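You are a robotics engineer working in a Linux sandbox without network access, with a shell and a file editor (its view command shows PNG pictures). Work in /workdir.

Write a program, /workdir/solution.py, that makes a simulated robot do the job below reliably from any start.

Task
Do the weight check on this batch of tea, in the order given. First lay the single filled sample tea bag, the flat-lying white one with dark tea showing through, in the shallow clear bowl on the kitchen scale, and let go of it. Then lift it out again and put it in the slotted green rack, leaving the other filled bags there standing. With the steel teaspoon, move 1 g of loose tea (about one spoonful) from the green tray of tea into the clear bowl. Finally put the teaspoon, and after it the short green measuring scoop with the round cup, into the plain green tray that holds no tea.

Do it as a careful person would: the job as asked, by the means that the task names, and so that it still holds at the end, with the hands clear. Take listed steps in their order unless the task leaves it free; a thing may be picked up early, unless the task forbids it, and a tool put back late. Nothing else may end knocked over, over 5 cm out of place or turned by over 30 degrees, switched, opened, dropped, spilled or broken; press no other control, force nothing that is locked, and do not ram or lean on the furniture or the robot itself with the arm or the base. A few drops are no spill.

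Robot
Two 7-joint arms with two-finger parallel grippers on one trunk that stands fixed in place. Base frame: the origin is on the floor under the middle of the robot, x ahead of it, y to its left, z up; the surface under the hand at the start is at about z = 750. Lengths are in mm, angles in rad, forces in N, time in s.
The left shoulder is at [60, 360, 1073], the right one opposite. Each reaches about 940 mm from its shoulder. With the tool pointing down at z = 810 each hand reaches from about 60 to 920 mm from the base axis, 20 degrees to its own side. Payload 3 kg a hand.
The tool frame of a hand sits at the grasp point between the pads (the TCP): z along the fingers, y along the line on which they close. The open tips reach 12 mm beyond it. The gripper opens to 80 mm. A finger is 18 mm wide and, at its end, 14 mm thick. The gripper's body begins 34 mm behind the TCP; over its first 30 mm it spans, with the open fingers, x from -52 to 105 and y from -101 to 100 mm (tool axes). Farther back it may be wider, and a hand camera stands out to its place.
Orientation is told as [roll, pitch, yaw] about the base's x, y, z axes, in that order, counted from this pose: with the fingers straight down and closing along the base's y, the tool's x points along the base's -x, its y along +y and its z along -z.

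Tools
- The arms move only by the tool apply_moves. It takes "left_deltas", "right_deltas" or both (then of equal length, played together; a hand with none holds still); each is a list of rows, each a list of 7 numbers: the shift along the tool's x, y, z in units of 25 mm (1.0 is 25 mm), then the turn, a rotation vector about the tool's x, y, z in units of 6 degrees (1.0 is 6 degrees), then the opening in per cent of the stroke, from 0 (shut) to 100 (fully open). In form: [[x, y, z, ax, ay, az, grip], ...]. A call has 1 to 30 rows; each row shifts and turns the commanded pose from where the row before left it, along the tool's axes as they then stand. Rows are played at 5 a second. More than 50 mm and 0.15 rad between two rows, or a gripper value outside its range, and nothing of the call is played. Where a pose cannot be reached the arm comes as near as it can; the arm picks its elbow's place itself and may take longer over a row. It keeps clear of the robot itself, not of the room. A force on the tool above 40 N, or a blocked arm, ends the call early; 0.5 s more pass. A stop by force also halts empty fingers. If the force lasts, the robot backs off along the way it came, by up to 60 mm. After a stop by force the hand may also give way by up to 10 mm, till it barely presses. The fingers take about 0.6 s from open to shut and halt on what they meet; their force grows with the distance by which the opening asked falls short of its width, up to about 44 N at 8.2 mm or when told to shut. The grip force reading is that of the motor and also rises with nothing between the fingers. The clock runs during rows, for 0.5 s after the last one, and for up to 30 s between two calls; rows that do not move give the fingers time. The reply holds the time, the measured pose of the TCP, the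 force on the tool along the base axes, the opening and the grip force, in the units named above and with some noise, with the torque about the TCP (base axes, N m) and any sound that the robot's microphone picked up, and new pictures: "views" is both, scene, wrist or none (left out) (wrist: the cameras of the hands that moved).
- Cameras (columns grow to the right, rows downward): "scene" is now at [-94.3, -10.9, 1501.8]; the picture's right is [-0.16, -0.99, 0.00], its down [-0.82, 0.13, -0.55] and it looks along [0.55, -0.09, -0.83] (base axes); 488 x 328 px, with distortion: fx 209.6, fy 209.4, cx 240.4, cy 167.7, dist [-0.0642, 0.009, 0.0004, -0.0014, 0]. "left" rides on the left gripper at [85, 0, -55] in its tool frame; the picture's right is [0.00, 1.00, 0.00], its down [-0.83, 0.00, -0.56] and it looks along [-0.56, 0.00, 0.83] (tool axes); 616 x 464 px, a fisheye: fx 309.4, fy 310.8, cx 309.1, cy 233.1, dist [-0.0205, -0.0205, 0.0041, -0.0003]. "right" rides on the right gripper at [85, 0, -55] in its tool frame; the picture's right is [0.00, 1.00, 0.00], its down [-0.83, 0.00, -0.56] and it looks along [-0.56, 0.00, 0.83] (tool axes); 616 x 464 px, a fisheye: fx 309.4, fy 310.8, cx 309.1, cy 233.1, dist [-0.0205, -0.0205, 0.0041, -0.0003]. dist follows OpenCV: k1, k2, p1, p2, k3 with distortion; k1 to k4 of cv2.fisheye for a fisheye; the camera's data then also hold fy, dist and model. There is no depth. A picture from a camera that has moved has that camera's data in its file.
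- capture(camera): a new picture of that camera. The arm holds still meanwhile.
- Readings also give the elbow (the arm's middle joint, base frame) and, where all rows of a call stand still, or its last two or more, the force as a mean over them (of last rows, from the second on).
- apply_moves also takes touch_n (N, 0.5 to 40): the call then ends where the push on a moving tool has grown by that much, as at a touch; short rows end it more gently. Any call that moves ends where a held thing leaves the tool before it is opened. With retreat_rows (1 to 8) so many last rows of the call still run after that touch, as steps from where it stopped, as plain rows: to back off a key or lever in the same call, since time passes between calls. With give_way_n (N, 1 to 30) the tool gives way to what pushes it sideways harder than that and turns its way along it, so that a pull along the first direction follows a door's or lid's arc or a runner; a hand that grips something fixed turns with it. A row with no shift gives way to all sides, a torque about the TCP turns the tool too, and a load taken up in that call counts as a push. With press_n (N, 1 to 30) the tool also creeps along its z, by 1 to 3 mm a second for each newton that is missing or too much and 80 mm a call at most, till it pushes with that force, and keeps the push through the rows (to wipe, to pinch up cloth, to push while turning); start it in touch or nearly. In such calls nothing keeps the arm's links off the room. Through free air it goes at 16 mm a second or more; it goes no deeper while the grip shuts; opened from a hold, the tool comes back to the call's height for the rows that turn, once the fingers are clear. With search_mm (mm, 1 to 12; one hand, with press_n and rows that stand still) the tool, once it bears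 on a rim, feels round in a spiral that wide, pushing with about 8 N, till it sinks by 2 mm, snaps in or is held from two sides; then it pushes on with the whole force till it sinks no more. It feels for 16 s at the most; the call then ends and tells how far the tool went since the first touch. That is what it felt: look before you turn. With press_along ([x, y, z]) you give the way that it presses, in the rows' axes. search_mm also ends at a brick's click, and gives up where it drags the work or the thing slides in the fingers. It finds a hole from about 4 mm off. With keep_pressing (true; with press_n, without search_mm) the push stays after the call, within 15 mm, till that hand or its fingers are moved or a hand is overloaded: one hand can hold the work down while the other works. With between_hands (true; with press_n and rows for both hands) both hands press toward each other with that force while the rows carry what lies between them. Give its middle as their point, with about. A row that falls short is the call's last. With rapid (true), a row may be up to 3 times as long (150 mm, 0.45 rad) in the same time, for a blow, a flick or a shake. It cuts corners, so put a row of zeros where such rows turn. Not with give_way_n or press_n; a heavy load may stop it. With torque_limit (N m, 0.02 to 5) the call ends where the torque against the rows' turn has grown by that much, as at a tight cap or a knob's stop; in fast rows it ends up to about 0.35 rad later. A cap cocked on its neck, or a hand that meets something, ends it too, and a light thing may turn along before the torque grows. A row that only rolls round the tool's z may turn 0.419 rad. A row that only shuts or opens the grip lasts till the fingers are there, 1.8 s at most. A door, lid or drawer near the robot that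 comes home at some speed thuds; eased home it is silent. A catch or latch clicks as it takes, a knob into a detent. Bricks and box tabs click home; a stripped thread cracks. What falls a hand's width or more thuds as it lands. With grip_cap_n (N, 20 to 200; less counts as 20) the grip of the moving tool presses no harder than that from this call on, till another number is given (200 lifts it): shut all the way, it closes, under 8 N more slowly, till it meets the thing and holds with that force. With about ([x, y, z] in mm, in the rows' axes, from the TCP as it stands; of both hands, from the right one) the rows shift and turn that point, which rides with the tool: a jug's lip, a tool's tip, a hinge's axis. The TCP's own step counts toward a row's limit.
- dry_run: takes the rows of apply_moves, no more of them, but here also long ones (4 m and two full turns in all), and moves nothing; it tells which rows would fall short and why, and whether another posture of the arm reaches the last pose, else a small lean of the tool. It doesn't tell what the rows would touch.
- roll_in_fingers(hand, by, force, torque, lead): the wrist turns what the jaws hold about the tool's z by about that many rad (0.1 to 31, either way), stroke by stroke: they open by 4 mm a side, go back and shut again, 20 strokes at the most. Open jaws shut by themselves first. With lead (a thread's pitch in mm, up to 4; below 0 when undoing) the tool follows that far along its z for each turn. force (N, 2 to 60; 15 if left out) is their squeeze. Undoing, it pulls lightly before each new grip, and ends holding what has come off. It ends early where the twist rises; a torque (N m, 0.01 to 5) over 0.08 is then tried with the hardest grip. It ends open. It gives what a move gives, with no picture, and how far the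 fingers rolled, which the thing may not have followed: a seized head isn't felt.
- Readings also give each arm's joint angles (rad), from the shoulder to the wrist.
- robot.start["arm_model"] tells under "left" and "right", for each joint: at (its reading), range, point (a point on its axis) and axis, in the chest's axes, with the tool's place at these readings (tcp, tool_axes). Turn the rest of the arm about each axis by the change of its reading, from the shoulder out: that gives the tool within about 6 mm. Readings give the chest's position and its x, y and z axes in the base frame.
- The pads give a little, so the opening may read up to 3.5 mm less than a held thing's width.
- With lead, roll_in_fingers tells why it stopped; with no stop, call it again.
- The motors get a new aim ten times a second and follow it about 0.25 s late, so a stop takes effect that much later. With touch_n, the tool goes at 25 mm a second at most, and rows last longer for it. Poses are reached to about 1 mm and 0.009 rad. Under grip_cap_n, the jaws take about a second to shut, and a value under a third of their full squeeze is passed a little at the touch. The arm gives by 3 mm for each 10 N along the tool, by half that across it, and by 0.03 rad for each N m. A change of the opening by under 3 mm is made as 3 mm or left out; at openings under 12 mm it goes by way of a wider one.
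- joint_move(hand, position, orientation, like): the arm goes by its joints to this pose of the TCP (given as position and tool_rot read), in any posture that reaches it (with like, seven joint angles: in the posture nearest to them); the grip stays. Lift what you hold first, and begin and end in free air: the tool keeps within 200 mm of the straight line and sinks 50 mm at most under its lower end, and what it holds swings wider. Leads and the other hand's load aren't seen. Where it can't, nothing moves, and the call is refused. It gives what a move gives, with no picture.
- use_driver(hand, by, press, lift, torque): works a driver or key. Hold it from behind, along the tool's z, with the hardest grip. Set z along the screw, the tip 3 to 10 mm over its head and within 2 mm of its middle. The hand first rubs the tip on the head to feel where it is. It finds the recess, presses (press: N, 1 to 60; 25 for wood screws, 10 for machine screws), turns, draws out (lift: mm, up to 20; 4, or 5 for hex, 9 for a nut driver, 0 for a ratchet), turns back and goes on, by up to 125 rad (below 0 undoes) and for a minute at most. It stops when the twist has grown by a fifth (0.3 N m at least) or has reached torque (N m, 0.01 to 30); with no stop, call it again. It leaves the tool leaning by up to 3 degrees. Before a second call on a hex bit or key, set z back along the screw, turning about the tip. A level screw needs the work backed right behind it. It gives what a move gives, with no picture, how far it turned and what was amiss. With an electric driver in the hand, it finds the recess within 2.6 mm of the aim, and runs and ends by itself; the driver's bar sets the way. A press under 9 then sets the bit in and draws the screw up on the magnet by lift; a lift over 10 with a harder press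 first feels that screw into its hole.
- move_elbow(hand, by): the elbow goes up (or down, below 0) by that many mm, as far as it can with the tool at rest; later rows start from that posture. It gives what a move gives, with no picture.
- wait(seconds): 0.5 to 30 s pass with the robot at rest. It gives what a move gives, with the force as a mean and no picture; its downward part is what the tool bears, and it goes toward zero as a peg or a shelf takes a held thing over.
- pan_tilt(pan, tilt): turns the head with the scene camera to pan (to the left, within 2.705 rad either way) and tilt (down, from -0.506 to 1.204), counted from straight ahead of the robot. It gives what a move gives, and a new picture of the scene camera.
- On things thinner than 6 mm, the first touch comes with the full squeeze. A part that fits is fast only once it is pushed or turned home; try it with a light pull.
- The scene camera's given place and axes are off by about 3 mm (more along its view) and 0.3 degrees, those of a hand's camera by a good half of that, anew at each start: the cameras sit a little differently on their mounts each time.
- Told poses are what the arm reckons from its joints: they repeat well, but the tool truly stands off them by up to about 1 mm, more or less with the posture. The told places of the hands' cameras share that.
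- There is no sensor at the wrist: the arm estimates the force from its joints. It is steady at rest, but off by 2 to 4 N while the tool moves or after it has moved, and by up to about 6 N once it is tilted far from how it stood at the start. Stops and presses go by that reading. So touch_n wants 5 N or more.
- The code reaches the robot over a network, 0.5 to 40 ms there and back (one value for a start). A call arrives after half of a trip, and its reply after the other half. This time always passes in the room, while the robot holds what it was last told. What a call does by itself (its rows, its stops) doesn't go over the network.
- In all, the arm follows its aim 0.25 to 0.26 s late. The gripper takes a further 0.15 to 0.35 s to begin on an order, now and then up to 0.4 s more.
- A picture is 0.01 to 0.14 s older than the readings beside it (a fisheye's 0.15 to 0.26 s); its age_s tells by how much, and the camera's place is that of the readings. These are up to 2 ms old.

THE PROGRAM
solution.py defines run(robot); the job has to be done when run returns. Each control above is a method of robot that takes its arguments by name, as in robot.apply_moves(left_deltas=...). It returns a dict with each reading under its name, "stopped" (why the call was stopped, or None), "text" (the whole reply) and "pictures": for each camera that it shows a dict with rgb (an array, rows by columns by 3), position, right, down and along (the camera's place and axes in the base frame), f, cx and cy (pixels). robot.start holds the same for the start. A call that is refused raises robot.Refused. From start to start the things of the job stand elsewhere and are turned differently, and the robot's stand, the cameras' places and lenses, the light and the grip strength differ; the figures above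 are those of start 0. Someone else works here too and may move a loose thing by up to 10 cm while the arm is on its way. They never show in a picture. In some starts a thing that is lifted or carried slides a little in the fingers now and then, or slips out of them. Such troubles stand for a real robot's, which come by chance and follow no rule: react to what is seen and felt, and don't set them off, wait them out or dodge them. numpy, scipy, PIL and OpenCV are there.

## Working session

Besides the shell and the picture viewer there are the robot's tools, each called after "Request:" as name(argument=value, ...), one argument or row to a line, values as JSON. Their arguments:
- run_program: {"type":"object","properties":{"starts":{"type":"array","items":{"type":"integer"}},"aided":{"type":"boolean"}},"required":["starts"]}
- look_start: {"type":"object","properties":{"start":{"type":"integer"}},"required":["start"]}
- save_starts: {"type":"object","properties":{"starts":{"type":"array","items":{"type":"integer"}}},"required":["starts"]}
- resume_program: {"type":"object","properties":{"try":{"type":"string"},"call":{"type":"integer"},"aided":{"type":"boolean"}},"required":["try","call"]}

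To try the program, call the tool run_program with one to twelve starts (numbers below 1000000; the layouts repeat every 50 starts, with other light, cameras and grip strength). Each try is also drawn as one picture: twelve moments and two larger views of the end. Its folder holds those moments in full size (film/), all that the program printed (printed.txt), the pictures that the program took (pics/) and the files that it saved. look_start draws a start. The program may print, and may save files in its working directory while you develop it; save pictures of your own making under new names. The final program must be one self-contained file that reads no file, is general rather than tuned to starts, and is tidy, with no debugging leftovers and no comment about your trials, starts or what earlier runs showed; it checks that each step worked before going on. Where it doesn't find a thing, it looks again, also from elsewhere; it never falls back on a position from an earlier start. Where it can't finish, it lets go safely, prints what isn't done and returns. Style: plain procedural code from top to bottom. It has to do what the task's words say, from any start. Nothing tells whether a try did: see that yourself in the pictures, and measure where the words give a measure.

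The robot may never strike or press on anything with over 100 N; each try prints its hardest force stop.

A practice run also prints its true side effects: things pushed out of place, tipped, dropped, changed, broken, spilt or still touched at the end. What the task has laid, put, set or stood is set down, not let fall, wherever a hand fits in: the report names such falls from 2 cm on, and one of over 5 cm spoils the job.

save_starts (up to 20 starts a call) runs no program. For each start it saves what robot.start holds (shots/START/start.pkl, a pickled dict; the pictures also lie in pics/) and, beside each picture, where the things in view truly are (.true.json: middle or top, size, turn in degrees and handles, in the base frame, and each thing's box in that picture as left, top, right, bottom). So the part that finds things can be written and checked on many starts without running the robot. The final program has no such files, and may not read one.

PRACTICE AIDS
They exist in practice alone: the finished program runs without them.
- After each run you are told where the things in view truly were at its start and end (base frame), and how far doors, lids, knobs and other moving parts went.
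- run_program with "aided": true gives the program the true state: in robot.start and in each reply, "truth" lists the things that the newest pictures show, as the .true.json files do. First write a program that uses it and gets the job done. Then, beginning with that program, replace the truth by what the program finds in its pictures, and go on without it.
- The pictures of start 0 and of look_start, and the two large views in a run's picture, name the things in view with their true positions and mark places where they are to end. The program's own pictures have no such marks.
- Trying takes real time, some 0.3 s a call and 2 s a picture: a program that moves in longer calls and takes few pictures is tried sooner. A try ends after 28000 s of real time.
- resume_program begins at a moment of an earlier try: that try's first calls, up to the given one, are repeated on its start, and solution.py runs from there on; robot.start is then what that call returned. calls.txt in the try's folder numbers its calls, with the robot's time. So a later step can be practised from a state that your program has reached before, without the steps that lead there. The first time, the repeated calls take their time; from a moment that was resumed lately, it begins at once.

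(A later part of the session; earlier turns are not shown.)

```bash
cd /workdir; cat src/a_head.py src/c_motion.py
```

```text
"""Weight check of a batch of tea, done with the right arm and its hand camera.

Lengths are in mm and angles in degrees. The pose of a thing is [x, y, z of what it stands on, yaw].
The pose of a hand is [x, y, z of its TCP, yaw, lean, roll].
"""
import itertools
from types import SimpleNamespace

import cv2
import numpy as np
from scipy.optimize import minimize
from scipy.spatial.transform import Rotation

TABLE = 750.0
DOWN = np.diag([-1.0, 1.0, -1.0])
UP = np.array([0.0, 0.0, 1.0])


class Mishap(Exception):
    """An attempt at a step went wrong."""


# ---------------------------------------------------------------- geometry

def turn(yaw=0.0, pitch=0.0, roll=0.0):
    return Rotation.from_euler('ZYX', [yaw, pitch, roll], degrees=True).as_matrix()


def axes(yaw=0.0, lean=0.0, roll=0.0):
    """Axes of a hand that points down. A positive lean raises its camera."""
    return turn(yaw, lean, roll) @ DOWN


def wrap(angle, period=360.0):
    return (angle + period / 2) % period - period / 2


def ramp(value, low, high):
    return np.clip((value - low) / (high - low), 0.0, 1.0)


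def placed(pose, points):
    """Points given in a thing's own axes, in the base frame."""
    return np.asarray(points, float) @ turn(pose[3]).T + pose[:3]


def lattice(xs, ys, zs):
    return np.stack(np.meshgrid(xs, ys, zs, indexing='ij'), axis=-1).reshape(-1, 3).astype(float)


def oblong(length, width, z):
    return np.array([[length, -width, 2 * z], [length, width, 2 * z], [-length, width, 2 * z],
                     [-length, -width, 2 * z], [length, -width, 2 * z]]) / 2


def arc(radius, z, first=0.0, last=360.0):
    angles = np.radians(np.linspace(first, last, 37))
    return np.column_stack([radius * np.cos(angles), radius * np.sin(angles), np.full(37, z)])


def mirrored(half):
    """Closed outline from its left half, which is listed from the front end to the back end."""
    half = np.array(half, float)
    return np.vstack([half, half[::-1] * [1, -1, 1], half[:1]])


def trace(outline, spacing):
    """Evenly spaced points on a counter-clockwise outline, and its outward normals there."""
    along = np.concatenate([[0], np.cumsum(np.linalg.norm(np.diff(outline, axis=0), axis=1))])
    marks = np.linspace(0, along[-1], int(along[-1] / spacing) + 1)
    ends = np.column_stack([np.interp(marks, along, outline[:, k]) for k in range(3)])
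    normals = np.cross(np.diff(ends, axis=0), UP)
    return (ends[1:] + ends[:-1]) / 2, normals / np.linalg.norm(normals, axis=1, keepdims=True)


def edge(colour, outline, spacing, inside, outside, weight=1.0):
    """Part of a shape: the colour is there just inside the outline, and is not there just outside it."""
    points, normals = trace(outline, spacing)
    inner = np.vstack([points - depth * normals for depth in inside])
    outer = np.vstack([points + depth * normals for depth in outside])
    weights = np.concatenate([np.full(len(inner), 0.5 / len(inner)), np.full(len(outer), -0.5 / len(outer))])
    return colour, np.vstack([inner, outer]), weight * weights


def fill(colour, points, weight):
    """Part of a shape: the colour is there at all these points."""
    return colour, points, np.full(len(points), weight / len(points))


# ---------------------------------------------------------------- what the things look like

SPOON_OUTLINE = mirrored([[69.5, 1.2, 7.5], [68.7, 4.9, 7.3], [65, 8.7, 7], [58.6, 12, 6.8], [51, 14.2, 6.8],
                          [44, 14.6, 7.2], [36.6, 13.4, 8], [30.6, 10.9, 9], [26.4, 7.2, 10.3], [23.6, 3, 11.3],
                          [18, 2.3, 12], [9, 2, 11], [-15, 3, 7], [-45, 4, 2.5], [-66, 4.2, 2], [-70, 2.5, 3]])
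UPTURNED_OUTLINE = SPOON_OUTLINE @ [[1, 0, -0.097], [0, 1, 0], [0, 0, -1]] + 15.2 * UP
SCOOP_OUTLINE = np.vstack([[[49, -4.5, 25], [49, 4.5, 25]], arc(25.2, 25, 17, 343), [[49, -4.5, 25]]])
RACK_FRONT = np.array([[40, 151, 41], [-75, 151, 43], [-85, 125, 45], [-85, -125, 45], [-75, -151, 43], [40, -151, 41]])
TRAY = [edge('greenish', oblong(289, 155, 60), 6, (2, 6), (2, 5), 0.5),
        fill('green', trace(oblong(262, 128, 57), 8)[0], 0.25)]
STAIN = lattice([15, 25, 35], [-20, -10, 0, 10, 20], [12])
TRAY_INSIDE = lattice(np.arange(-100, 101, 10), np.arange(-36, 37, 12), [30])

# For each kind of thing: its parts, and the angle after which it looks the same again.
SHAPES = {
    'tea tray': (TRAY + [fill('dark', TRAY_INSIDE, 0.25)], 180),
    'plain tray': (TRAY + [fill('greenish', TRAY_INSIDE, 0.25)], 180),
    'rack': ([edge('pale', RACK_FRONT, 4, (2, 6, 10), (2, 6, 10))], 360),
    'basket': ([edge('pink', oblong(312, 136, 73), 6, (2, 5), (2, 6))], 180),
    'bowl': ([edge('white', arc(79.5, 70), 4, (2, 6, 12), (2, 6), 0.8),
              fill('white', lattice(np.arange(-45, 46, 15), np.arange(-45, 46, 15), [45]), 0.2)], 1),
    'bag': ([edge('grey', oblong(100, 72, 6), 4, (3, 8, 16), (3, 8), 0.95),
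             fill('dim', STAIN, 0.05), fill('dim', STAIN * [-1, 1, 1], -0.05)], 360),
    'bag in bowl': ([edge('dim', oblong(42, 64, 14) + [25, 0, 0], 4, (4, 9, 15), (5, 10)),
                     fill('coloured', trace(oblong(58, 80, 14) + [25, 0, 0], 4)[0], -3)], 360),
    'spoon': ([edge('steel', SPOON_OUTLINE, 2, (1.2, 2.2), (1.5, 4, 7), 0.85),
               fill('steel', lattice(np.arange(34, 61, 4), [-6, -2, 2, 6], [8]), 0.15)], 360),
    'upturned spoon': ([edge('steel', UPTURNED_OUTLINE, 2, (1.2, 2.2), (1.5, 4, 7), 0.85),
                        fill('steel', lattice(np.arange(34, 61, 4), [-6, -2, 2, 6], [6]), 0.15)], 360),
    'scoop': ([edge('greenish', SCOOP_OUTLINE, 2, (1.5, 4), (1.5, 4, 8), 0.8),
               fill('greenish', lattice(np.arange(28, 47, 3), [-2, 2], [25]), 0.1),
               fill('green', arc(18, 22), 0.1)], 360),
    'fallen scoop': ([edge('greenish', arc(1, 22) * [26, 19, 1], 2, (3, 7, 11), (5, 10, 18, 28), 0.85),
                      fill('green', arc(8, 22), 0.15)], 180),
    'spoon in tray': ([edge('not green', SPOON_OUTLINE, 2, (1.2, 2.2), (1.5, 4, 7))], 360),
    'scoop in tray': ([edge('contour', arc(25.2, 25), 2, (0,), (-6, -4, 4))], 1),
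}
SPOON_ROLLS = {roll: (SPOON_OUTLINE - 7 * UP) @ turn(0, 0, roll).T + 7 * UP for roll in range(-18, 19, 6)}
SHAPES.update({('spoon', roll): ([edge('steel', outline, 2, (0.6, 1.5), (0.6, 1.5, 3))], 360)
               for roll, outline in SPOON_ROLLS.items()})


# ---------------------------------------------------------------- how much room the things and the hand take

# Rounded boxes (middle x, half length, half width, corner radius, height). A box that is lower than the
# one before it is a hollow in that one.
TRAY_BOXES = [(0, 145, 78, 8, 60), (0, 131, 64, 8, 42), (0, 125, 58, 8, 22)]
BOXES = {
    'tea tray': TRAY_BOXES[:2],
    'plain tray': TRAY_BOXES + [(0, 119, 52, 8, 3)],
    'rack': [(162, 247, 151, 10, 47), (-66, 18, 120, 0, 64), (157, 205, 117, 0, 26), (232, 177, 130, 0, 126)],
    'basket': [(0, 156, 68, 8, 73), (63, 93, 50, 0, 95)],
    'bowl': [(0, 112, 112, 112, 32), (0, 80, 80, 80, 70), (0, 70, 70, 70, 54), (0, 61, 61, 61, 43),
             (0, 52, 52, 52, 35)],
    'bag': [(0, 50, 36, 0, 17)],
    'spoon': [(-22, 48, 5, 0, 12), (47, 23, 15, 12, 13)],
    'scoop': [(36, 13, 7, 0, 24), (0, 26, 26, 26, 25)],
}
HAND = np.vstack([lattice([-23, 0, 23], np.linspace(-101, 101, 27), [-34]),
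                  lattice([-31, 31], np.linspace(-101, 101, 27), [-50, -75, -100]),
                  lattice([-52, -40], [-18, -6, 6, 18], [-46, -84]),
                  lattice([75, 88, 100, 113], [-19, -6, 6, 19], [-52, -85])])
CAMERA = np.array([85.0, 0.0, -55.0])
SHOULDER = np.array([60.0, -360.0, 1073.0])


def ground(things, points, margin=0.0):
    """Height of the table, or of what stands on it, under these points; things count as wider by the margin."""
    top = np.full(points.shape[:-1], TABLE)
    for kind, pose in things.items():
        local = (points - pose[:3]) @ turn(pose[3])
        relief, before = np.full(top.shape, -np.inf), 0
        for middle, length, width, radius, height in BOXES[kind]:
            x, y = np.abs(local[..., 0] - middle) - length + radius, np.abs(local[..., 1]) - width + radius
            outside = np.hypot(np.maximum(x, 0), np.maximum(y, 0)) + np.minimum(np.maximum(x, y), 0) - radius
            relief[outside < (margin if height > before else -margin)] = height
            before = height
        top = np.maximum(top, pose[2] + relief)
    return top


def without(things, *kinds):
    return {kind: pose for kind, pose in things.items() if kind not in kinds}


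def carried(hand, points):
    """Points given in the tool's axes, in the base frame."""
    return np.asarray(points, float) @ axes(*hand[3:]).T + hand[:3]


def finger_points(opening):
    tips = lattice([-9, 0, 9], opening / 2 + np.array([0, 7, 14]), [12, -10])
    knuckles = lattice([-10, 10], [opening / 2 + 26], [-22])
    one = np.vstack([tips, knuckles])
    return np.vstack([one, one * [1, -1, 1]])


def headroom(things, points, margin):
    """How far these points may sink before one of them meets something."""
    return np.min(points[..., 2] - ground(things, points, margin))


def slack(things, hand, opening):
    """How far the hand may sink from this pose."""
    return min(headroom(things, carried(hand, HAND), 5) - 3, headroom(things, carried(hand, finger_points(opening)), 2) + 1)


def off_the_wall(things, hand):
    """Room between the hand and the wall at the table's right end, which is a metre from the rack."""
    return carried(hand, HAND)[:, 1].min() - (things['rack'][1] - 980)


def fits(things, hand, opening):
    return within_reach(hand) and slack(things, hand, opening) >= 0 and off_the_wall(things, hand) >= 0


def easy_yaw(hand):
    """The hand's yaw at which the wrist stands in the middle of its range."""
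    return 45 + np.degrees(np.arctan2(hand[1] - SHOULDER[1], hand[0] - SHOULDER[0]))


def unwound(hand):
    """The same pose, with its yaw counted the way the wrist can get there."""
    hand = np.array(hand, float)
    hand[3] = easy_yaw(hand) + wrap(hand[3] - easy_yaw(hand))
    return hand


def stretch(hand):
    """Distance from the shoulder to the wrist; the arm is straight at about 720."""
    wrist = (carried(hand, [0, 0, -207]) - SHOULDER) @ axes(*hand[3:])
    return np.hypot(np.hypot(wrist[0], wrist[1]) - 88, wrist[2])


def within_reach(hand):
    return stretch(hand) < 712


# ---------------------------------------------------------------- moving

def hand_pose(job, side='right'):
    roll, lean, yaw = np.degrees(job.reply[side + '_tool_rot'])
    hand = np.array([*job.reply[side + '_position'], yaw, lean, roll])
    return unwound(hand) if side == 'right' else hand


def raised(hand, by):
    return hand + [0, 0, by, 0, 0, 0]


def rows_along(start, goals, opening, step, twist):
    rows = []
    for goal in goals:
        change = np.asarray(goal, float) - start
        count = int(max(np.linalg.norm(change[:3]) / step, np.linalg.norm(change[3:]) / twist)) + 1
        poses = np.linspace(start, goal, count + 1)
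        for before, after in zip(poses, poses[1:]):
            frame = axes(*before[3:])
            spin = Rotation.from_matrix(frame.T @ axes(*after[3:])).as_rotvec(degrees=True)
            rows.append([*((after - before)[:3] @ frame / 25), *(spin / 6), opening / 0.8])
        start = poses[-1]
    return [[float(value) for value in row] for row in rows]


def move(job, goals, opening=None, step=35, twist=7, rest=0, side='right', **options):
    """Move the hand through these poses and rest there for some rows. Returns why it stopped early, if it did."""
    if opening is not None:
        job.opening[side] = opening
    rows = rows_along(hand_pose(job, side), goals, job.opening[side], step, twist)
    rows += [[0.0] * 6 + [job.opening[side] / 0.8]] * rest
    for first in range(0, len(rows), 30):
        job.reply = job.robot.apply_moves(**{side + '_deltas': rows[first:first + 30]}, **options)
        if job.reply['stopped']:
            return job.reply['stopped']
    return None


def move_freely(job, goals, side='right', **options):
    """A move that should meet nothing and arrive."""
    stopped = move(job, goals, side=side, **options)
    if stopped:
        raise Mishap(stopped)
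    if goals and np.abs(hand_pose(job, side) - goals[-1]).max() > 8:
        raise Mishap('the hand did not get there')


def drawn_in(hand):
    """The pose, shifted toward the shoulder if it is out of reach."""
    toward = (SHOULDER - hand[:3]) * [1, 1, 0]
    return hand if within_reach(hand) else hand + [*toward / np.linalg.norm(toward) * (stretch(hand) - 700), 0, 0, 0]


def travel(job, goal, load=(), pivot=(0, 0, 0), **options):
    """Go up, across and down to a pose, keeping the hand and the points of its load clear of everything.

    The pivot is the point of the tool that goes straight while the hand turns.
    """
    start, goal = hand_pose(job), unwound(goal)
    body = np.vstack([HAND, finger_points(job.reply['right_opening']), *load])
    way = np.linspace(start, goal, 25)
    way[:, :3] += np.linspace(carried(start, pivot), carried(goal, pivot), 25) - [carried(hand, pivot) for hand in way]
    detour = [drawn_in(hand) for hand in way[4:-1:4] if abs(goal[3] - start[3]) > 60 or not within_reach(hand)]
    lacks = [(hand[2], 22 - headroom(job.things, carried(hand, body), 12)) for hand in [*way, *detour]]
    if max(lack for _, lack in lacks) <= 0:
        return move_freely(job, [*detour, goal], **options)
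    height = max(z + lack for z, lack in lacks)
    move_freely(job, [raised(hand, max(height - hand[2], 0)) for hand in (start, *detour, goal)] + [goal], **options)


def unwind(job):
    """Bring the arm back to its usual posture, high above the table, if its shoulder has wound up."""
    if abs(job.reply['right_joint angles'][2]) > 1.4:
        hand = hand_pose(job)
        move(job, [raised(hand, 1030 - hand[2])])
        job.reply = job.robot.joint_move(hand='right', position=[600, -200, 1030], orientation=[0, 0, 0],
                                         like=[0.2, 0.3, 0, 1.7, 0, 1.1, 0.2])


def reachable(job, goal):
    rows = rows_along(hand_pose(job), [raised(goal, 80), goal], job.opening['right'], 150, 30)
    return 'fall short' not in job.robot.dry_run(right_deltas=rows)['text']


def cheapest(job, options):
    """Of (cost, hand pose, ...) options, the one with the least cost that the arm can take."""
    for option in sorted(options, key=lambda option: option[0])[:25]:
        if reachable(job, option[1]):
            return option
    return None


def shifted_camera(picture, shift):
    return {**picture, 'position': picture['position'] + shift @ [picture['right'], picture['down'], picture['along']]}


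def look(job):
    """A picture from the right hand, once it has come to rest. The elbow is raised first if it has swung aside."""
    if abs(job.reply['right_joint angles'][2]) > 0.45:
        job.reply = job.robot.move_elbow(hand='right', by=200)
    move(job, [], rest=1)
    picture = job.robot.capture(camera='right')['pictures']['right']
    picture['maps'] = colour_maps(picture, job.gains, job.reply['right_opening'])
    return shifted_camera(picture, job.camera_shift)
```

```bash
cd /workdir; cat src/b_vision.py src/d_find.py
```

```text
# ---------------------------------------------------------------- seeing

def project(picture, points):
    """Columns and rows at which a hand's fisheye camera shows these points."""
    seen = (points - picture['position']) @ np.array([picture['right'], picture['down'], picture['along']]).T
    radius = np.hypot(seen[..., 0], seen[..., 1]) + 1e-9
    angle = np.minimum(np.arctan2(radius, seen[..., 2]), 1.5)
    scale = angle * np.polyval([*picture['dist'][3::-1], 1.0], angle ** 2) / radius
    return picture['f'] * scale * seen[..., 0] + picture['cx'], picture['fy'] * scale * seen[..., 1] + picture['cy']


def sample(picture, image, points):
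    """Values of an image from this picture at points of the base frame."""
    columns, rows = (np.atleast_2d(values).astype(np.float32) for values in project(picture, points))
    values = cv2.remap(image, columns, rows, cv2.INTER_LINEAR)
    return values if points.ndim == 3 else values[0]


def white_balance(picture):
    """Gains for red, green and blue that take the tint out of the bright, nearly colourless parts of a picture."""
    rgb = picture['rgb'].reshape(-1, 3) + 4.0
    gains = rgb[:, 1:2] / rgb
    pale = (np.abs(np.log(gains)).max(axis=1) < 0.25) & (rgb[:, 1] > 110) & (rgb.max(axis=1) < 250)
    return np.median(gains[pale], axis=0) if pale.sum() > 5000 else np.ones(3)


def colour_maps(picture, gains, opening):
    """For each colour a map that is +1 where it shows, -1 where it doesn't, and 0 where the hand hides the view."""
    rgb = (cv2.GaussianBlur(picture['rgb'].astype(np.float32), (0, 0), 0.6) + 4) * gains
    red, blue = np.log(rgb[..., 0] / rgb[..., 1]), np.log(rgb[..., 2] / rgb[..., 1])
    light = rgb.max(axis=2)
    neutral = ramp(np.abs(red), 0.25, 0.1) * ramp(np.abs(blue), 0.3, 0.15)
    shade = cv2.GaussianBlur(np.log(rgb + 20), (0, 0), 0.8)
    slope = np.linalg.norm(np.gradient(shade, axis=(0, 1)), axis=(0, 3))
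    maps = {
        'contour': ramp(slope, 0.02, 0.08),
        'red': ramp(red, 0.15, 0.35) * ramp(blue, 0.2, 0.1) * ramp(blue, -0.4, -0.25),
        'pink': ramp(red, 0.12, 0.3) * ramp(blue, 0.04, 0.13),
        'green': ramp(red, -0.03, -0.17) * ramp(blue, -0.45, -0.65) * ramp(light, 45, 70),
        'greenish': ramp(red, 0.0, -0.1) * ramp(light, 55, 85),
        'pale': ramp(red, 0.05, -0.08) * ramp(blue, -0.12, -0.25) * ramp(blue, -0.8, -0.6),
        'white': neutral * ramp(light, 95, 135),
        'grey': neutral * ramp(light, 65, 95),
        'steel': ramp(red, 0.42, 0.2) * (0.6 + 0.4 * ramp(light, 70, 110)) * ramp(red, -0.3, -0.15),
        'not green': ramp(red, -0.3, -0.1) * ramp(red, 0.42, 0.2),
        'dark': ramp(light, 105, 70),
        'coloured': 0.5 + 0.5 * ramp(np.abs(red), 0.15, 0.3),
        'dim': ramp(np.abs(red), 0.3, 0.15) * 3 * np.log(230 / np.clip(light, 90, 230)),
    }
    rows, columns = np.indices(light.shape)
    across, down = (columns - picture['cx']) / picture['f'], (rows - picture['cy']) / picture['fy']
    fingers = (down > 0.24) & (np.abs(across) > np.arctan(opening / 220) - 0.04)
    free = (np.hypot(across, down) < 1.05) & (down < 0.5) & ~fingers
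    return {name: ((2 * image - 1) * free).astype(np.float32) for name, image in maps.items()}


def likeness(picture, kind, pose):
    """How well the picture shows this kind of thing at this pose: 1 at the best, 0 for a blank."""
    return sum(weights @ sample(picture, picture['maps'][colour], placed(pose, points))
               for colour, points, weights in SHAPES[kind][0])


def sharpen(picture, kind, pose):
    """The best pose close to a rough one, and its likeness."""
    def shifted(step):
        return pose + [step[0], step[1], 0, step[2] * (SHAPES[kind][1] > 1)]
    best = minimize(lambda step: -likeness(picture, kind, shifted(step)), np.zeros(3), method='Nelder-Mead',
                    options={'initial_simplex': np.vstack([np.zeros(3), np.diag([2.5, 2.5, 2.0])]) - 0.5,
                             'xatol': 0.1, 'fatol': 1e-4})
    return shifted(best.x), -best.fun


def search(picture, kind, middle, reach, supports):
    """Best pose within reach of the middle for a thing on the table or in one of the supports, and its likeness."""
    cell = 2.5
    parts, period = SHAPES[kind]
    border = int(max(np.linalg.norm(points[:, :2], axis=1).max() for _, points, _ in parts) / cell) + 2
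    steps = cell * np.arange(-int(reach / cell) - border, int(reach / cell) + border + 1)
    floor = lattice(middle[0] + steps, middle[1] + steps, [0]).reshape(len(steps), len(steps), 3)
    floor[..., 2] = ground(supports, floor)
    plans = [cv2.GaussianBlur(sample(picture, picture['maps'][colour], floor + UP * points[:, 2].mean()), (0, 0), 0.6)
             for colour, points, _ in parts]
    floor = floor[border:-border, border:-border]
    found = []
    for yaw in range(0, period, 4):
        total = 0
        for plan, (_, points, weights) in zip(plans, parts):
            kernel = np.zeros((2 * border + 1, 2 * border + 1), np.float32)
            cells = np.rint(points @ turn(yaw).T / cell).astype(int) + border
            np.add.at(kernel, (cells[:, 0], cells[:, 1]), weights)
            total = total + cv2.filter2D(plan, -1, kernel)[border:-border, border:-border]
        total = np.where(floor[..., 2] < TABLE + 50, total, -1)
        at = np.unravel_index(np.argmax(total), total.shape)
        found.append((total[at], np.array([*floor[at], wrap(yaw, period) if period > 1 else 0])))
    found.sort(key=lambda entry: -entry[0])
    return max((sharpen(picture, kind, pose) for _, pose in found[:4]), key=lambda entry: entry[1])


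# ---------------------------------------------------------------- finding the things

CONTAINERS = ('tea tray', 'plain tray', 'rack', 'basket', 'bowl')
LOOSE = ('bag', 'spoon', 'scoop')
LEAST_LIKENESS = {'tea tray': 0.55, 'plain tray': 0.6, 'rack': 0.7, 'basket': 0.33, 'bowl': 0.6,
                  'bag': 0.62, 'bag in bowl': 0.45, 'spoon': 0.5, 'spoon in tray': 0.47, 'scoop': 0.75,
                  'scoop in tray': 0.52, 'fallen scoop': 0.8}
LEAST_IN_PASSING = {'tea tray': 0.17, 'plain tray': 0.23, 'rack': 0.3, 'bowl': 0.4}
# Where a thing looks different: the container, the shape to look for there, and how far from its middle.
LOOKS_INSIDE = {'bag': ('bowl', 'bag in bowl', 18), 'spoon': ('plain tray', 'spoon in tray', 90),
                'scoop': ('plain tray', 'scoop in tray', 110)}
VIEW_HEIGHT = {'tea tray': 320, 'plain tray': 320, 'rack': 280, 'basket': 340, 'bowl': 250,
               'bag': 200, 'spoon': 200, 'scoop': 190}
OVERVIEWS = np.array([[560, -380, 1030, 0, 20, 0], [690, -350, 1030, 0, 10, 0], [690, -30, 1030, 0, 8, 0],
                      [560, -50, 1030, 0, 20, 0], [500, 130, 1030, 0, 12, 0]], float)
OTHER_OVERVIEWS = np.array([[480, 60, 960, 0, 15, 0], [620, 60, 990, 0, 0, 0], [660, -160, 980, 0, 10, 0],
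                            [480, -180, 960, 0, 15, 0], [640, -450, 990, 0, 10, 0], [480, -450, 960, 0, 15, 0]], float)


def inside(pose, place, things):
    x, y, _ = (pose[:3] - things[place][:3]) @ turn(things[place][3])
    middle, length, width, _, _ = BOXES[place][2]
    return abs(x - middle) < length and abs(y) < width and pose[2] < TABLE + 46


def lies_in(job, kind, place):
    return inside(job.things[kind], place, job.things)


def spot(job, picture, kind, middle, reach):
    """Pose of a thing in a picture, and by how much its likeness is above the least that counts."""
    supports = without(job.things, *LOOSE) if kind in LOOSE else {}
    pose, score = search(picture, kind, middle, reach, supports)
    found = [(pose, score - LEAST_LIKENESS[kind])]
    if kind == 'scoop' and found[0][1] <= 0:
        pose, score = search(picture, 'fallen scoop', middle, reach, supports)
        if ground(supports, pose[:3], 8) == TABLE:
            found.append((pose, min(score - LEAST_LIKENESS['fallen scoop'], 0.01)))
    place, shape, spread = LOOKS_INSIDE.get(kind, (None, None, None))
    if place in supports and np.linalg.norm(supports[place][:2] - middle[:2]) < reach:
        pose, score = search(picture, shape, supports[place], spread, supports)
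        if inside(pose, place, supports):
            found.append((pose, score - LEAST_LIKENESS[shape]))
    return max(found, key=lambda entry: entry[1])


def survey(job, kinds):
    """Look over the table for these things, from a second round of places if any of them doesn't show."""
    for overviews in (OVERVIEWS, OTHER_OVERVIEWS):
        pictures = []
        for hand in overviews:
            travel(job, hand, opening=80)
            pictures.append(look(job))
        missing = []
        for kind in kinds:
            pose, surplus = max((spot(job, picture, kind, picture['position'] + [40, 0, 0], 260) for picture in pictures),
                                key=lambda entry: entry[1])
            if surplus > 0:
                job.things[kind] = pose
            else:
                missing.append(kind)
        kinds = missing
        if not kinds:
            return
    raise Mishap('the ' + ' and the '.join(kinds) + ' cannot be found')


def hand_with_camera_at(place, yaw, lean):
    return np.array([*(place - axes(yaw, lean) @ CAMERA), yaw, lean, 0])


def viewpoint(job, kind):
    """A pose within reach from which the camera sees a thing from as straight above as it can."""
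    pose, height = job.things[kind], VIEW_HEIGHT[kind]
    for lean in range(15, -30, -5):
        hand = hand_with_camera_at(pose[:3] + [-height * np.tan(np.radians(22 - lean)), 0, height], 0, lean)
        hand[1] -= min(0, off_the_wall(job.things, hand))
        if within_reach(hand):
            break
    return hand


def locate(job, kind):
    """Measure a thing from close above. If it isn't where it was, search the table for it."""
    for _ in range(4):
        before = job.things[kind]
        travel(job, viewpoint(job, kind), opening=80)
        picture = look(job)
        pose, surplus = spot(job, picture, kind, before, 130)
        if surplus <= 0:
            survey(job, [kind])
            continue
        job.things[kind] = pose
        if np.linalg.norm(pose[:2] - before[:2]) < 45:
            return picture
    raise Mishap(f'the {kind} cannot be made out')


def check_in_passing(job, picture, kind):
    """See that a container is still in its place. The hand hides part of it, so it isn't doubted more than twice."""
    before = job.things[kind]
    pose, score = search(picture, kind, before, 110, {})
    still = likeness(picture, kind, before)
    elsewhere = score > still + 0.1 and np.linalg.norm(pose[:2] - before[:2]) > 12
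    if (elsewhere or still < LEAST_IN_PASSING[kind]) and job.doubts.count(kind) < 2:
        job.doubts.append(kind)
        raise Mishap(f'the {kind} seems to have been moved')


def calibrate_camera(job):
    """Find how the camera sits on its mount: seen from two sides, the bowl has to show at one and the same place."""
    bowl = job.things['bowl']
    pictures = []
    for yaw in (-90, 90):
        travel(job, hand_with_camera_at(bowl[:3] + UP * 235, yaw, 22))
        pictures.append(look(job))

    def misfit(guess):
        pose = bowl + [*guess[3:], 0, 0]
        return -sum(likeness(shifted_camera(picture, guess[:3]), 'bowl', pose) for picture in pictures) / 2

    best = minimize(misfit, np.zeros(5), method='Powell', bounds=[(-12, 12)] * 5, options={'xtol': 0.05, 'ftol': 1e-5})
    if -best.fun > LEAST_LIKENESS['bowl']:
        job.camera_shift = job.camera_shift + best.x[:3]
        job.things['bowl'] = bowl + [*best.x[3:], 0, 0]
```

```bash
cd /workdir; cat src/e_handle.py
```

```text
# ---------------------------------------------------------------- picking up and setting down

def grips(offsets, spins, leans, rolls, opening, cap, skew_cost=0.0):
    """Ways to hold a thing, the better ones first in each list. Offset and spin are the hand's, in the thing's axes."""
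    return [SimpleNamespace(offset=np.array(offset, float), spin=spin, lean=lean, roll=roll, opening=opening, cap=cap,
                            cost=2 * offsets.index(offset) + 0.25 * abs(lean - leans[0]) + 0.8 * abs(roll)
                            + skew_cost * abs(wrap(spin, 180)))
            for offset, spin, lean, roll in itertools.product(offsets, spins, leans, rolls)]


BAG_PINCHES = [(10, 0, 17), (0, 0, 17), (22, 0, 17), (30, 0, 17), (30, 8, 17), (30, -8, 17), (-12, 0, 17), (-24, 0, 17)]
BAG_GRIPS = grips(BAG_PINCHES, range(0, 360, 15), (0, -10, 10), (0,), 42, 20)
BAG_GRIPS_FOR_RACK = grips(BAG_PINCHES, (90, -90), (-10, 0, -15), (0,), 42, 20)
BAG_CORNERS = [(x, y, z) for z in (-15, 17) for x in (38, -38) for y in (0, 22, -22)]
BAG_CORNER_GRIPS = grips(BAG_CORNERS, range(0, 360, 15), (0, 15, -15, 30, -30), (0,), 34, 20)
SPOON_GRIPS = {side: grips([(-15, 0, 16 + abs(side))], (180,), (20,), (6 * side,), 26, 200) for side in (-1, 0, 1)}
SPOON_GRIP = SPOON_GRIPS[0][0]
SPOON_NECK_GRIPS = [grip for roll, height in ((0, 14), (10, 17), (15, 18), (20, 19.5))
                    for grip in grips([(11, 0, height)], (0, 180), (0, 10), {roll, -roll}, 20, 200)]
SPOON_TURNING_GRIPS = grips([(-35, 0, 22), (-50, 0, 22)], (180, 0), (0, 10), (22, -22), 22, 200)
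SPOON_DRAGS = grips([(47, 0, 21), (-55, 0, 21)], range(0, 360, 30), (0, 10, -10, 20, -20, 30), (0,), 0, 200)
SCOOP_SPINS = [half + spin for half in (0, 180) for spin in range(-54, 55, 18)]
SCOOP_GRIPS = grips([(0, 0, 27)], SCOOP_SPINS, (0, -10, 10, -20, 20), (0, 5, -5, 10, -10, 15, -15), 68, 20, 0.05)

# The openings that show that a thing is held, the one that frees it, and the points of it that touch down first.
HELD_OPENING = {'bag': (0.7, 12), 'spoon': (0.6, 12), 'scoop': (10, 58)}
RELEASE_OPENING = {'bag': 32, 'spoon': 18, 'scoop': 59}
UNDERSIDE = {
    'bag': lattice([-5, 20], [-8, 8], [-3]),
    'spoon': np.vstack([SPOON_OUTLINE - [0, 0, 2], [[35, 0, 3], [45, 0, 0], [55, 0, 0.5], [63, 0, 2]]]),
    'scoop': np.vstack([SCOOP_OUTLINE[::3] - [0, 0, 2], arc(14, 0)[::3]]),
}
HANGING_BAG = lattice([-35, 0, 35], [-35, 0, 35], [90])


def hand_for(pose, grip):
    return unwound([*placed(pose, grip.offset), pose[3] + grip.spin, grip.lean, grip.roll])


def in_tool(grip, points):
    return (np.asarray(points, float) - grip.offset) @ axes(grip.spin, grip.lean, grip.roll)


def awkwardness(things, hand):
    """Cost of a pose for being close to other things, and for the stretch of the arm and the twist of its wrist."""
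    closeness = min(max(0, 18 - headroom(things, carried(hand, HAND), 14)), 30)
    twist = abs(hand[3] - easy_yaw(hand))
    return closeness / 2 + max(0, stretch(hand) - 695) / 2 + twist / 60 + max(0, twist - 140) / 3


def choose_grip(job, kind, choices):
    others = without(job.things, kind)
    hands = [(hand_for(job.things[kind], grip), grip) for grip in choices]
    best = cheapest(job, [(grip.cost + awkwardness(others, hand), hand, grip)
                          for hand, grip in hands if fits(others, hand, grip.opening)])
    return best and best[2]


def holding(job):
    return job.held is not None and HELD_OPENING[job.held][0] < job.reply['right_opening'] < HELD_OPENING[job.held][1]


def dangles(job):
    """Whether the bag hangs down by its whole length: it was taken by one end, or has slid to its thin seam."""
    return job.held == 'bag' and (abs(job.grip.offset[0]) > 35 or job.reply['right_opening'] < 1.55)


def check_hold(job):
    if not holding(job):
        raise Mishap(f'the {job.held} is not in the fingers')


def agree(pose, other):
    return np.linalg.norm(pose[:2] - other[:2]) < 12 and abs(wrap(pose[3] - other[3])) < 10


def approach(job, kind, choices):
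    """Bring the open fingers over a thing and see that it is still there; follow it if it isn't. Returns the grip."""
    unmoved = False
    for _ in range(5):
        grip = choose_grip(job, kind, choices)
        if not grip:
            raise Mishap(f'there is no room to take the {kind}')
        before = job.things[kind]
        travel(job, raised(hand_for(before, grip), 55), opening=grip.opening)
        pose, surplus = spot(job, look(job), kind, before, 120)
        if surplus > -0.1 and agree(pose, before):
            job.things[kind] = before + [*(pose - before)[:3] / 2, wrap(pose[3] - before[3]) / 2]
            return grip
        if unmoved:
            return grip
        if surplus > 0:
            job.things[kind] = pose
        locate(job, kind)
        unmoved = agree(job.things[kind], before)
    raise Mishap(f'the {kind} does not stay in place')


def reach_for(job, kind, choices):
    """Lower the fingers to a thing. Returns the grip."""
    grip = approach(job, kind, choices)
    hand = hand_for(job.things[kind], grip)
    hand[3] = hand_pose(job)[3] + wrap(hand[3] - hand_pose(job)[3])
    move_freely(job, [raised(hand, 36)])
    deeper = 8 if kind == 'spoon' else 0
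    touched = move(job, [raised(hand, 8)], step=5, touch_n=8) or move(job, [raised(hand, -deeper)], step=2, touch_n=6)
    if hand_pose(job)[2] > hand[2] + 6:
        raise Mishap(f'the fingers met something above the {kind}')
    if touched and kind != 'bag' and grip.opening:
        move(job, [raised(hand_pose(job), 1.2)])
    return grip


def lane(job):
    """The x of the bare strip between the table's edge and the containers."""
    return job.things['rack'][0] - 72


def lift(job):
    """Lift the held thing, and take it away from the table's edge as soon as there is room."""
    start, body = hand_pose(job), np.vstack([HAND, finger_points(job.reply['right_opening']), job.load])
    shifts, way = np.linspace(np.clip(lane(job) - job.origin[0], 0, 70), 0, 5), []
    for height in (9, 20, 40, 60):
        hands = [start + [shift, 0, height, 0, 0, 0] for shift in shifts]
        way.append(next((hand for hand in hands if headroom(job.things, carried(hand, body), 12) > 12), hands[-1]))
    move_freely(job, way, step=12)


def pick_up(job, kind, choices):
    grip = reach_for(job, kind, choices)
    move(job, [], opening=0, rest=1, grip_cap_n=grip.cap)
    move(job, [], rest=3)
    job.held, job.grip, job.source, job.origin = kind, grip, hand_pose(job), job.things.pop(kind)
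    job.middle, job.load = in_tool(grip, [0, 0, 0]), in_tool(grip, UNDERSIDE[kind])
    job.droop, job.laden, job.fallen = 0.0, False, False
    check_hold(job)
    lift(job)
    check_hold(job)


def carry(job, goal, **options):
    """Travel with the held thing, leaving room for it to swing in the fingers."""
    load = HANGING_BAG if dangles(job) else job.load
    travel(job, goal, [load @ turn(0, angle) for angle in (-20, 0, 20)], job.middle, **options)
    check_hold(job)


def carry_round(job, goal):
    """Carry by way of the lane, where a thing that slips does the least harm."""
    start = hand_pose(job)
    bends = [drawn_in(np.array([lane(job), hand[1], TABLE + 90, *hand[3:]])) for hand in (start, goal)]
    for hand in [*bends, goal] if abs(goal[1] - start[1]) > 80 else [goal]:
        if not dangles(job):
            carry(job, hand)
    if dangles(job):
        raise Mishap('the bag has slid in the fingers')


def pose_of_held(job, hand):
    """Where the held thing will lie if it is let go at this pose of the hand."""
    middle = carried(hand, job.middle)
    return np.array([*middle[:2], ground(without(job.things, *LOOSE), middle), wrap(hand[3] - job.grip.spin)])


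def choose_drop(job, place, spots, spins, leans, rolls):
    """The pose that sets the held thing down most nearly flat at one of these spots of a container."""
    container, options = job.things[place], []
    for (rank, spot_in_place), spin, lean, roll in itertools.product(enumerate(spots), spins, leans, rolls):
        target = placed(container, [*spot_in_place, 0])
        hand = unwound([*target, container[3] + spin, lean, roll])
        hand[:2] += (target - carried(hand, job.middle))[:2]
        hand[2] += 1 - headroom(job.things, carried(hand, job.load), 2)
        fall = max(0, -slack(job.things, hand, RELEASE_OPENING[job.held]))
        hand[2] += fall
        if fall < 12 and within_reach(hand):
            options.append((3 * carried(hand, job.middle)[2] + rank + abs(roll) / 3 + awkwardness(job.things, hand), hand))
    best = cheapest(job, options)
    if not best:
        raise Mishap(f'there is no room for the {job.held} in the {place}')
    return best[1]


def set_down(job, hand):
    """Lower the held thing to this pose or till it touches, let go of it and draw back."""
    carry(job, raised(hand, 14))
    move(job, [hand], step=2.5, touch_n=6)
    job.things[job.held] = pose_of_held(job, hand_pose(job))
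    move(job, [], opening=RELEASE_OPENING[job.held], rest=3)
    job.held = None
    move_freely(job, [raised(hand_pose(job), 45)], step=12)


def spare_place(job):
    """A pose of the hand low over the emptiest stretch of the table in front of the trays."""
    tray, around = job.things['tea tray'], lattice(range(-60, 61, 10), range(-80, 81, 10), [0])
    places = placed(tray, lattice([-220], range(0, 200, 20), [50]))
    return np.array([*min(places, key=lambda place: ground(job.things, place + around).mean()), tray[3], 0, 0])


def shed_bag(job):
    """If the bag doesn't show where it was let go of, it may cling to the fingers: spread them low over the table."""
    travel(job, viewpoint(job, 'bag'))
    pose, surplus = spot(job, look(job), 'bag', job.things['bag'], 130)
    if surplus <= 0 or np.linalg.norm(pose[:2] - job.things['bag'][:2]) > 30:
        travel(job, spare_place(job), [HANGING_BAG])
        move(job, [raised(spare_place(job), height) for height in (-15, 10, -15, 10)], opening=80, rest=8)
        job.fallen = True


def is_put_in(job, kind, place, choices):
    """Whether a thing is in a container. If it fell there, that only counts where it can't be taken again."""
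    locate(job, kind)
    return lies_in(job, kind, place) and not (job.fallen and choose_grip(job, kind, choices))


def put_in(job, place, spots, spins, leans, rolls=(0,)):
    """Set the held thing down in a container, and see that it lies there."""
    kind = job.held
    hand = choose_drop(job, place, spots, spins, leans, rolls)
    carry_round(job, raised(hand, 70))
    check_in_passing(job, look(job), place)
    set_down(job, hand)
    if kind == 'bag':
        shed_bag(job)
    locate(job, kind)
    if not lies_in(job, kind, place):
        raise Mishap(f'the {kind} is not in the {place}')
```

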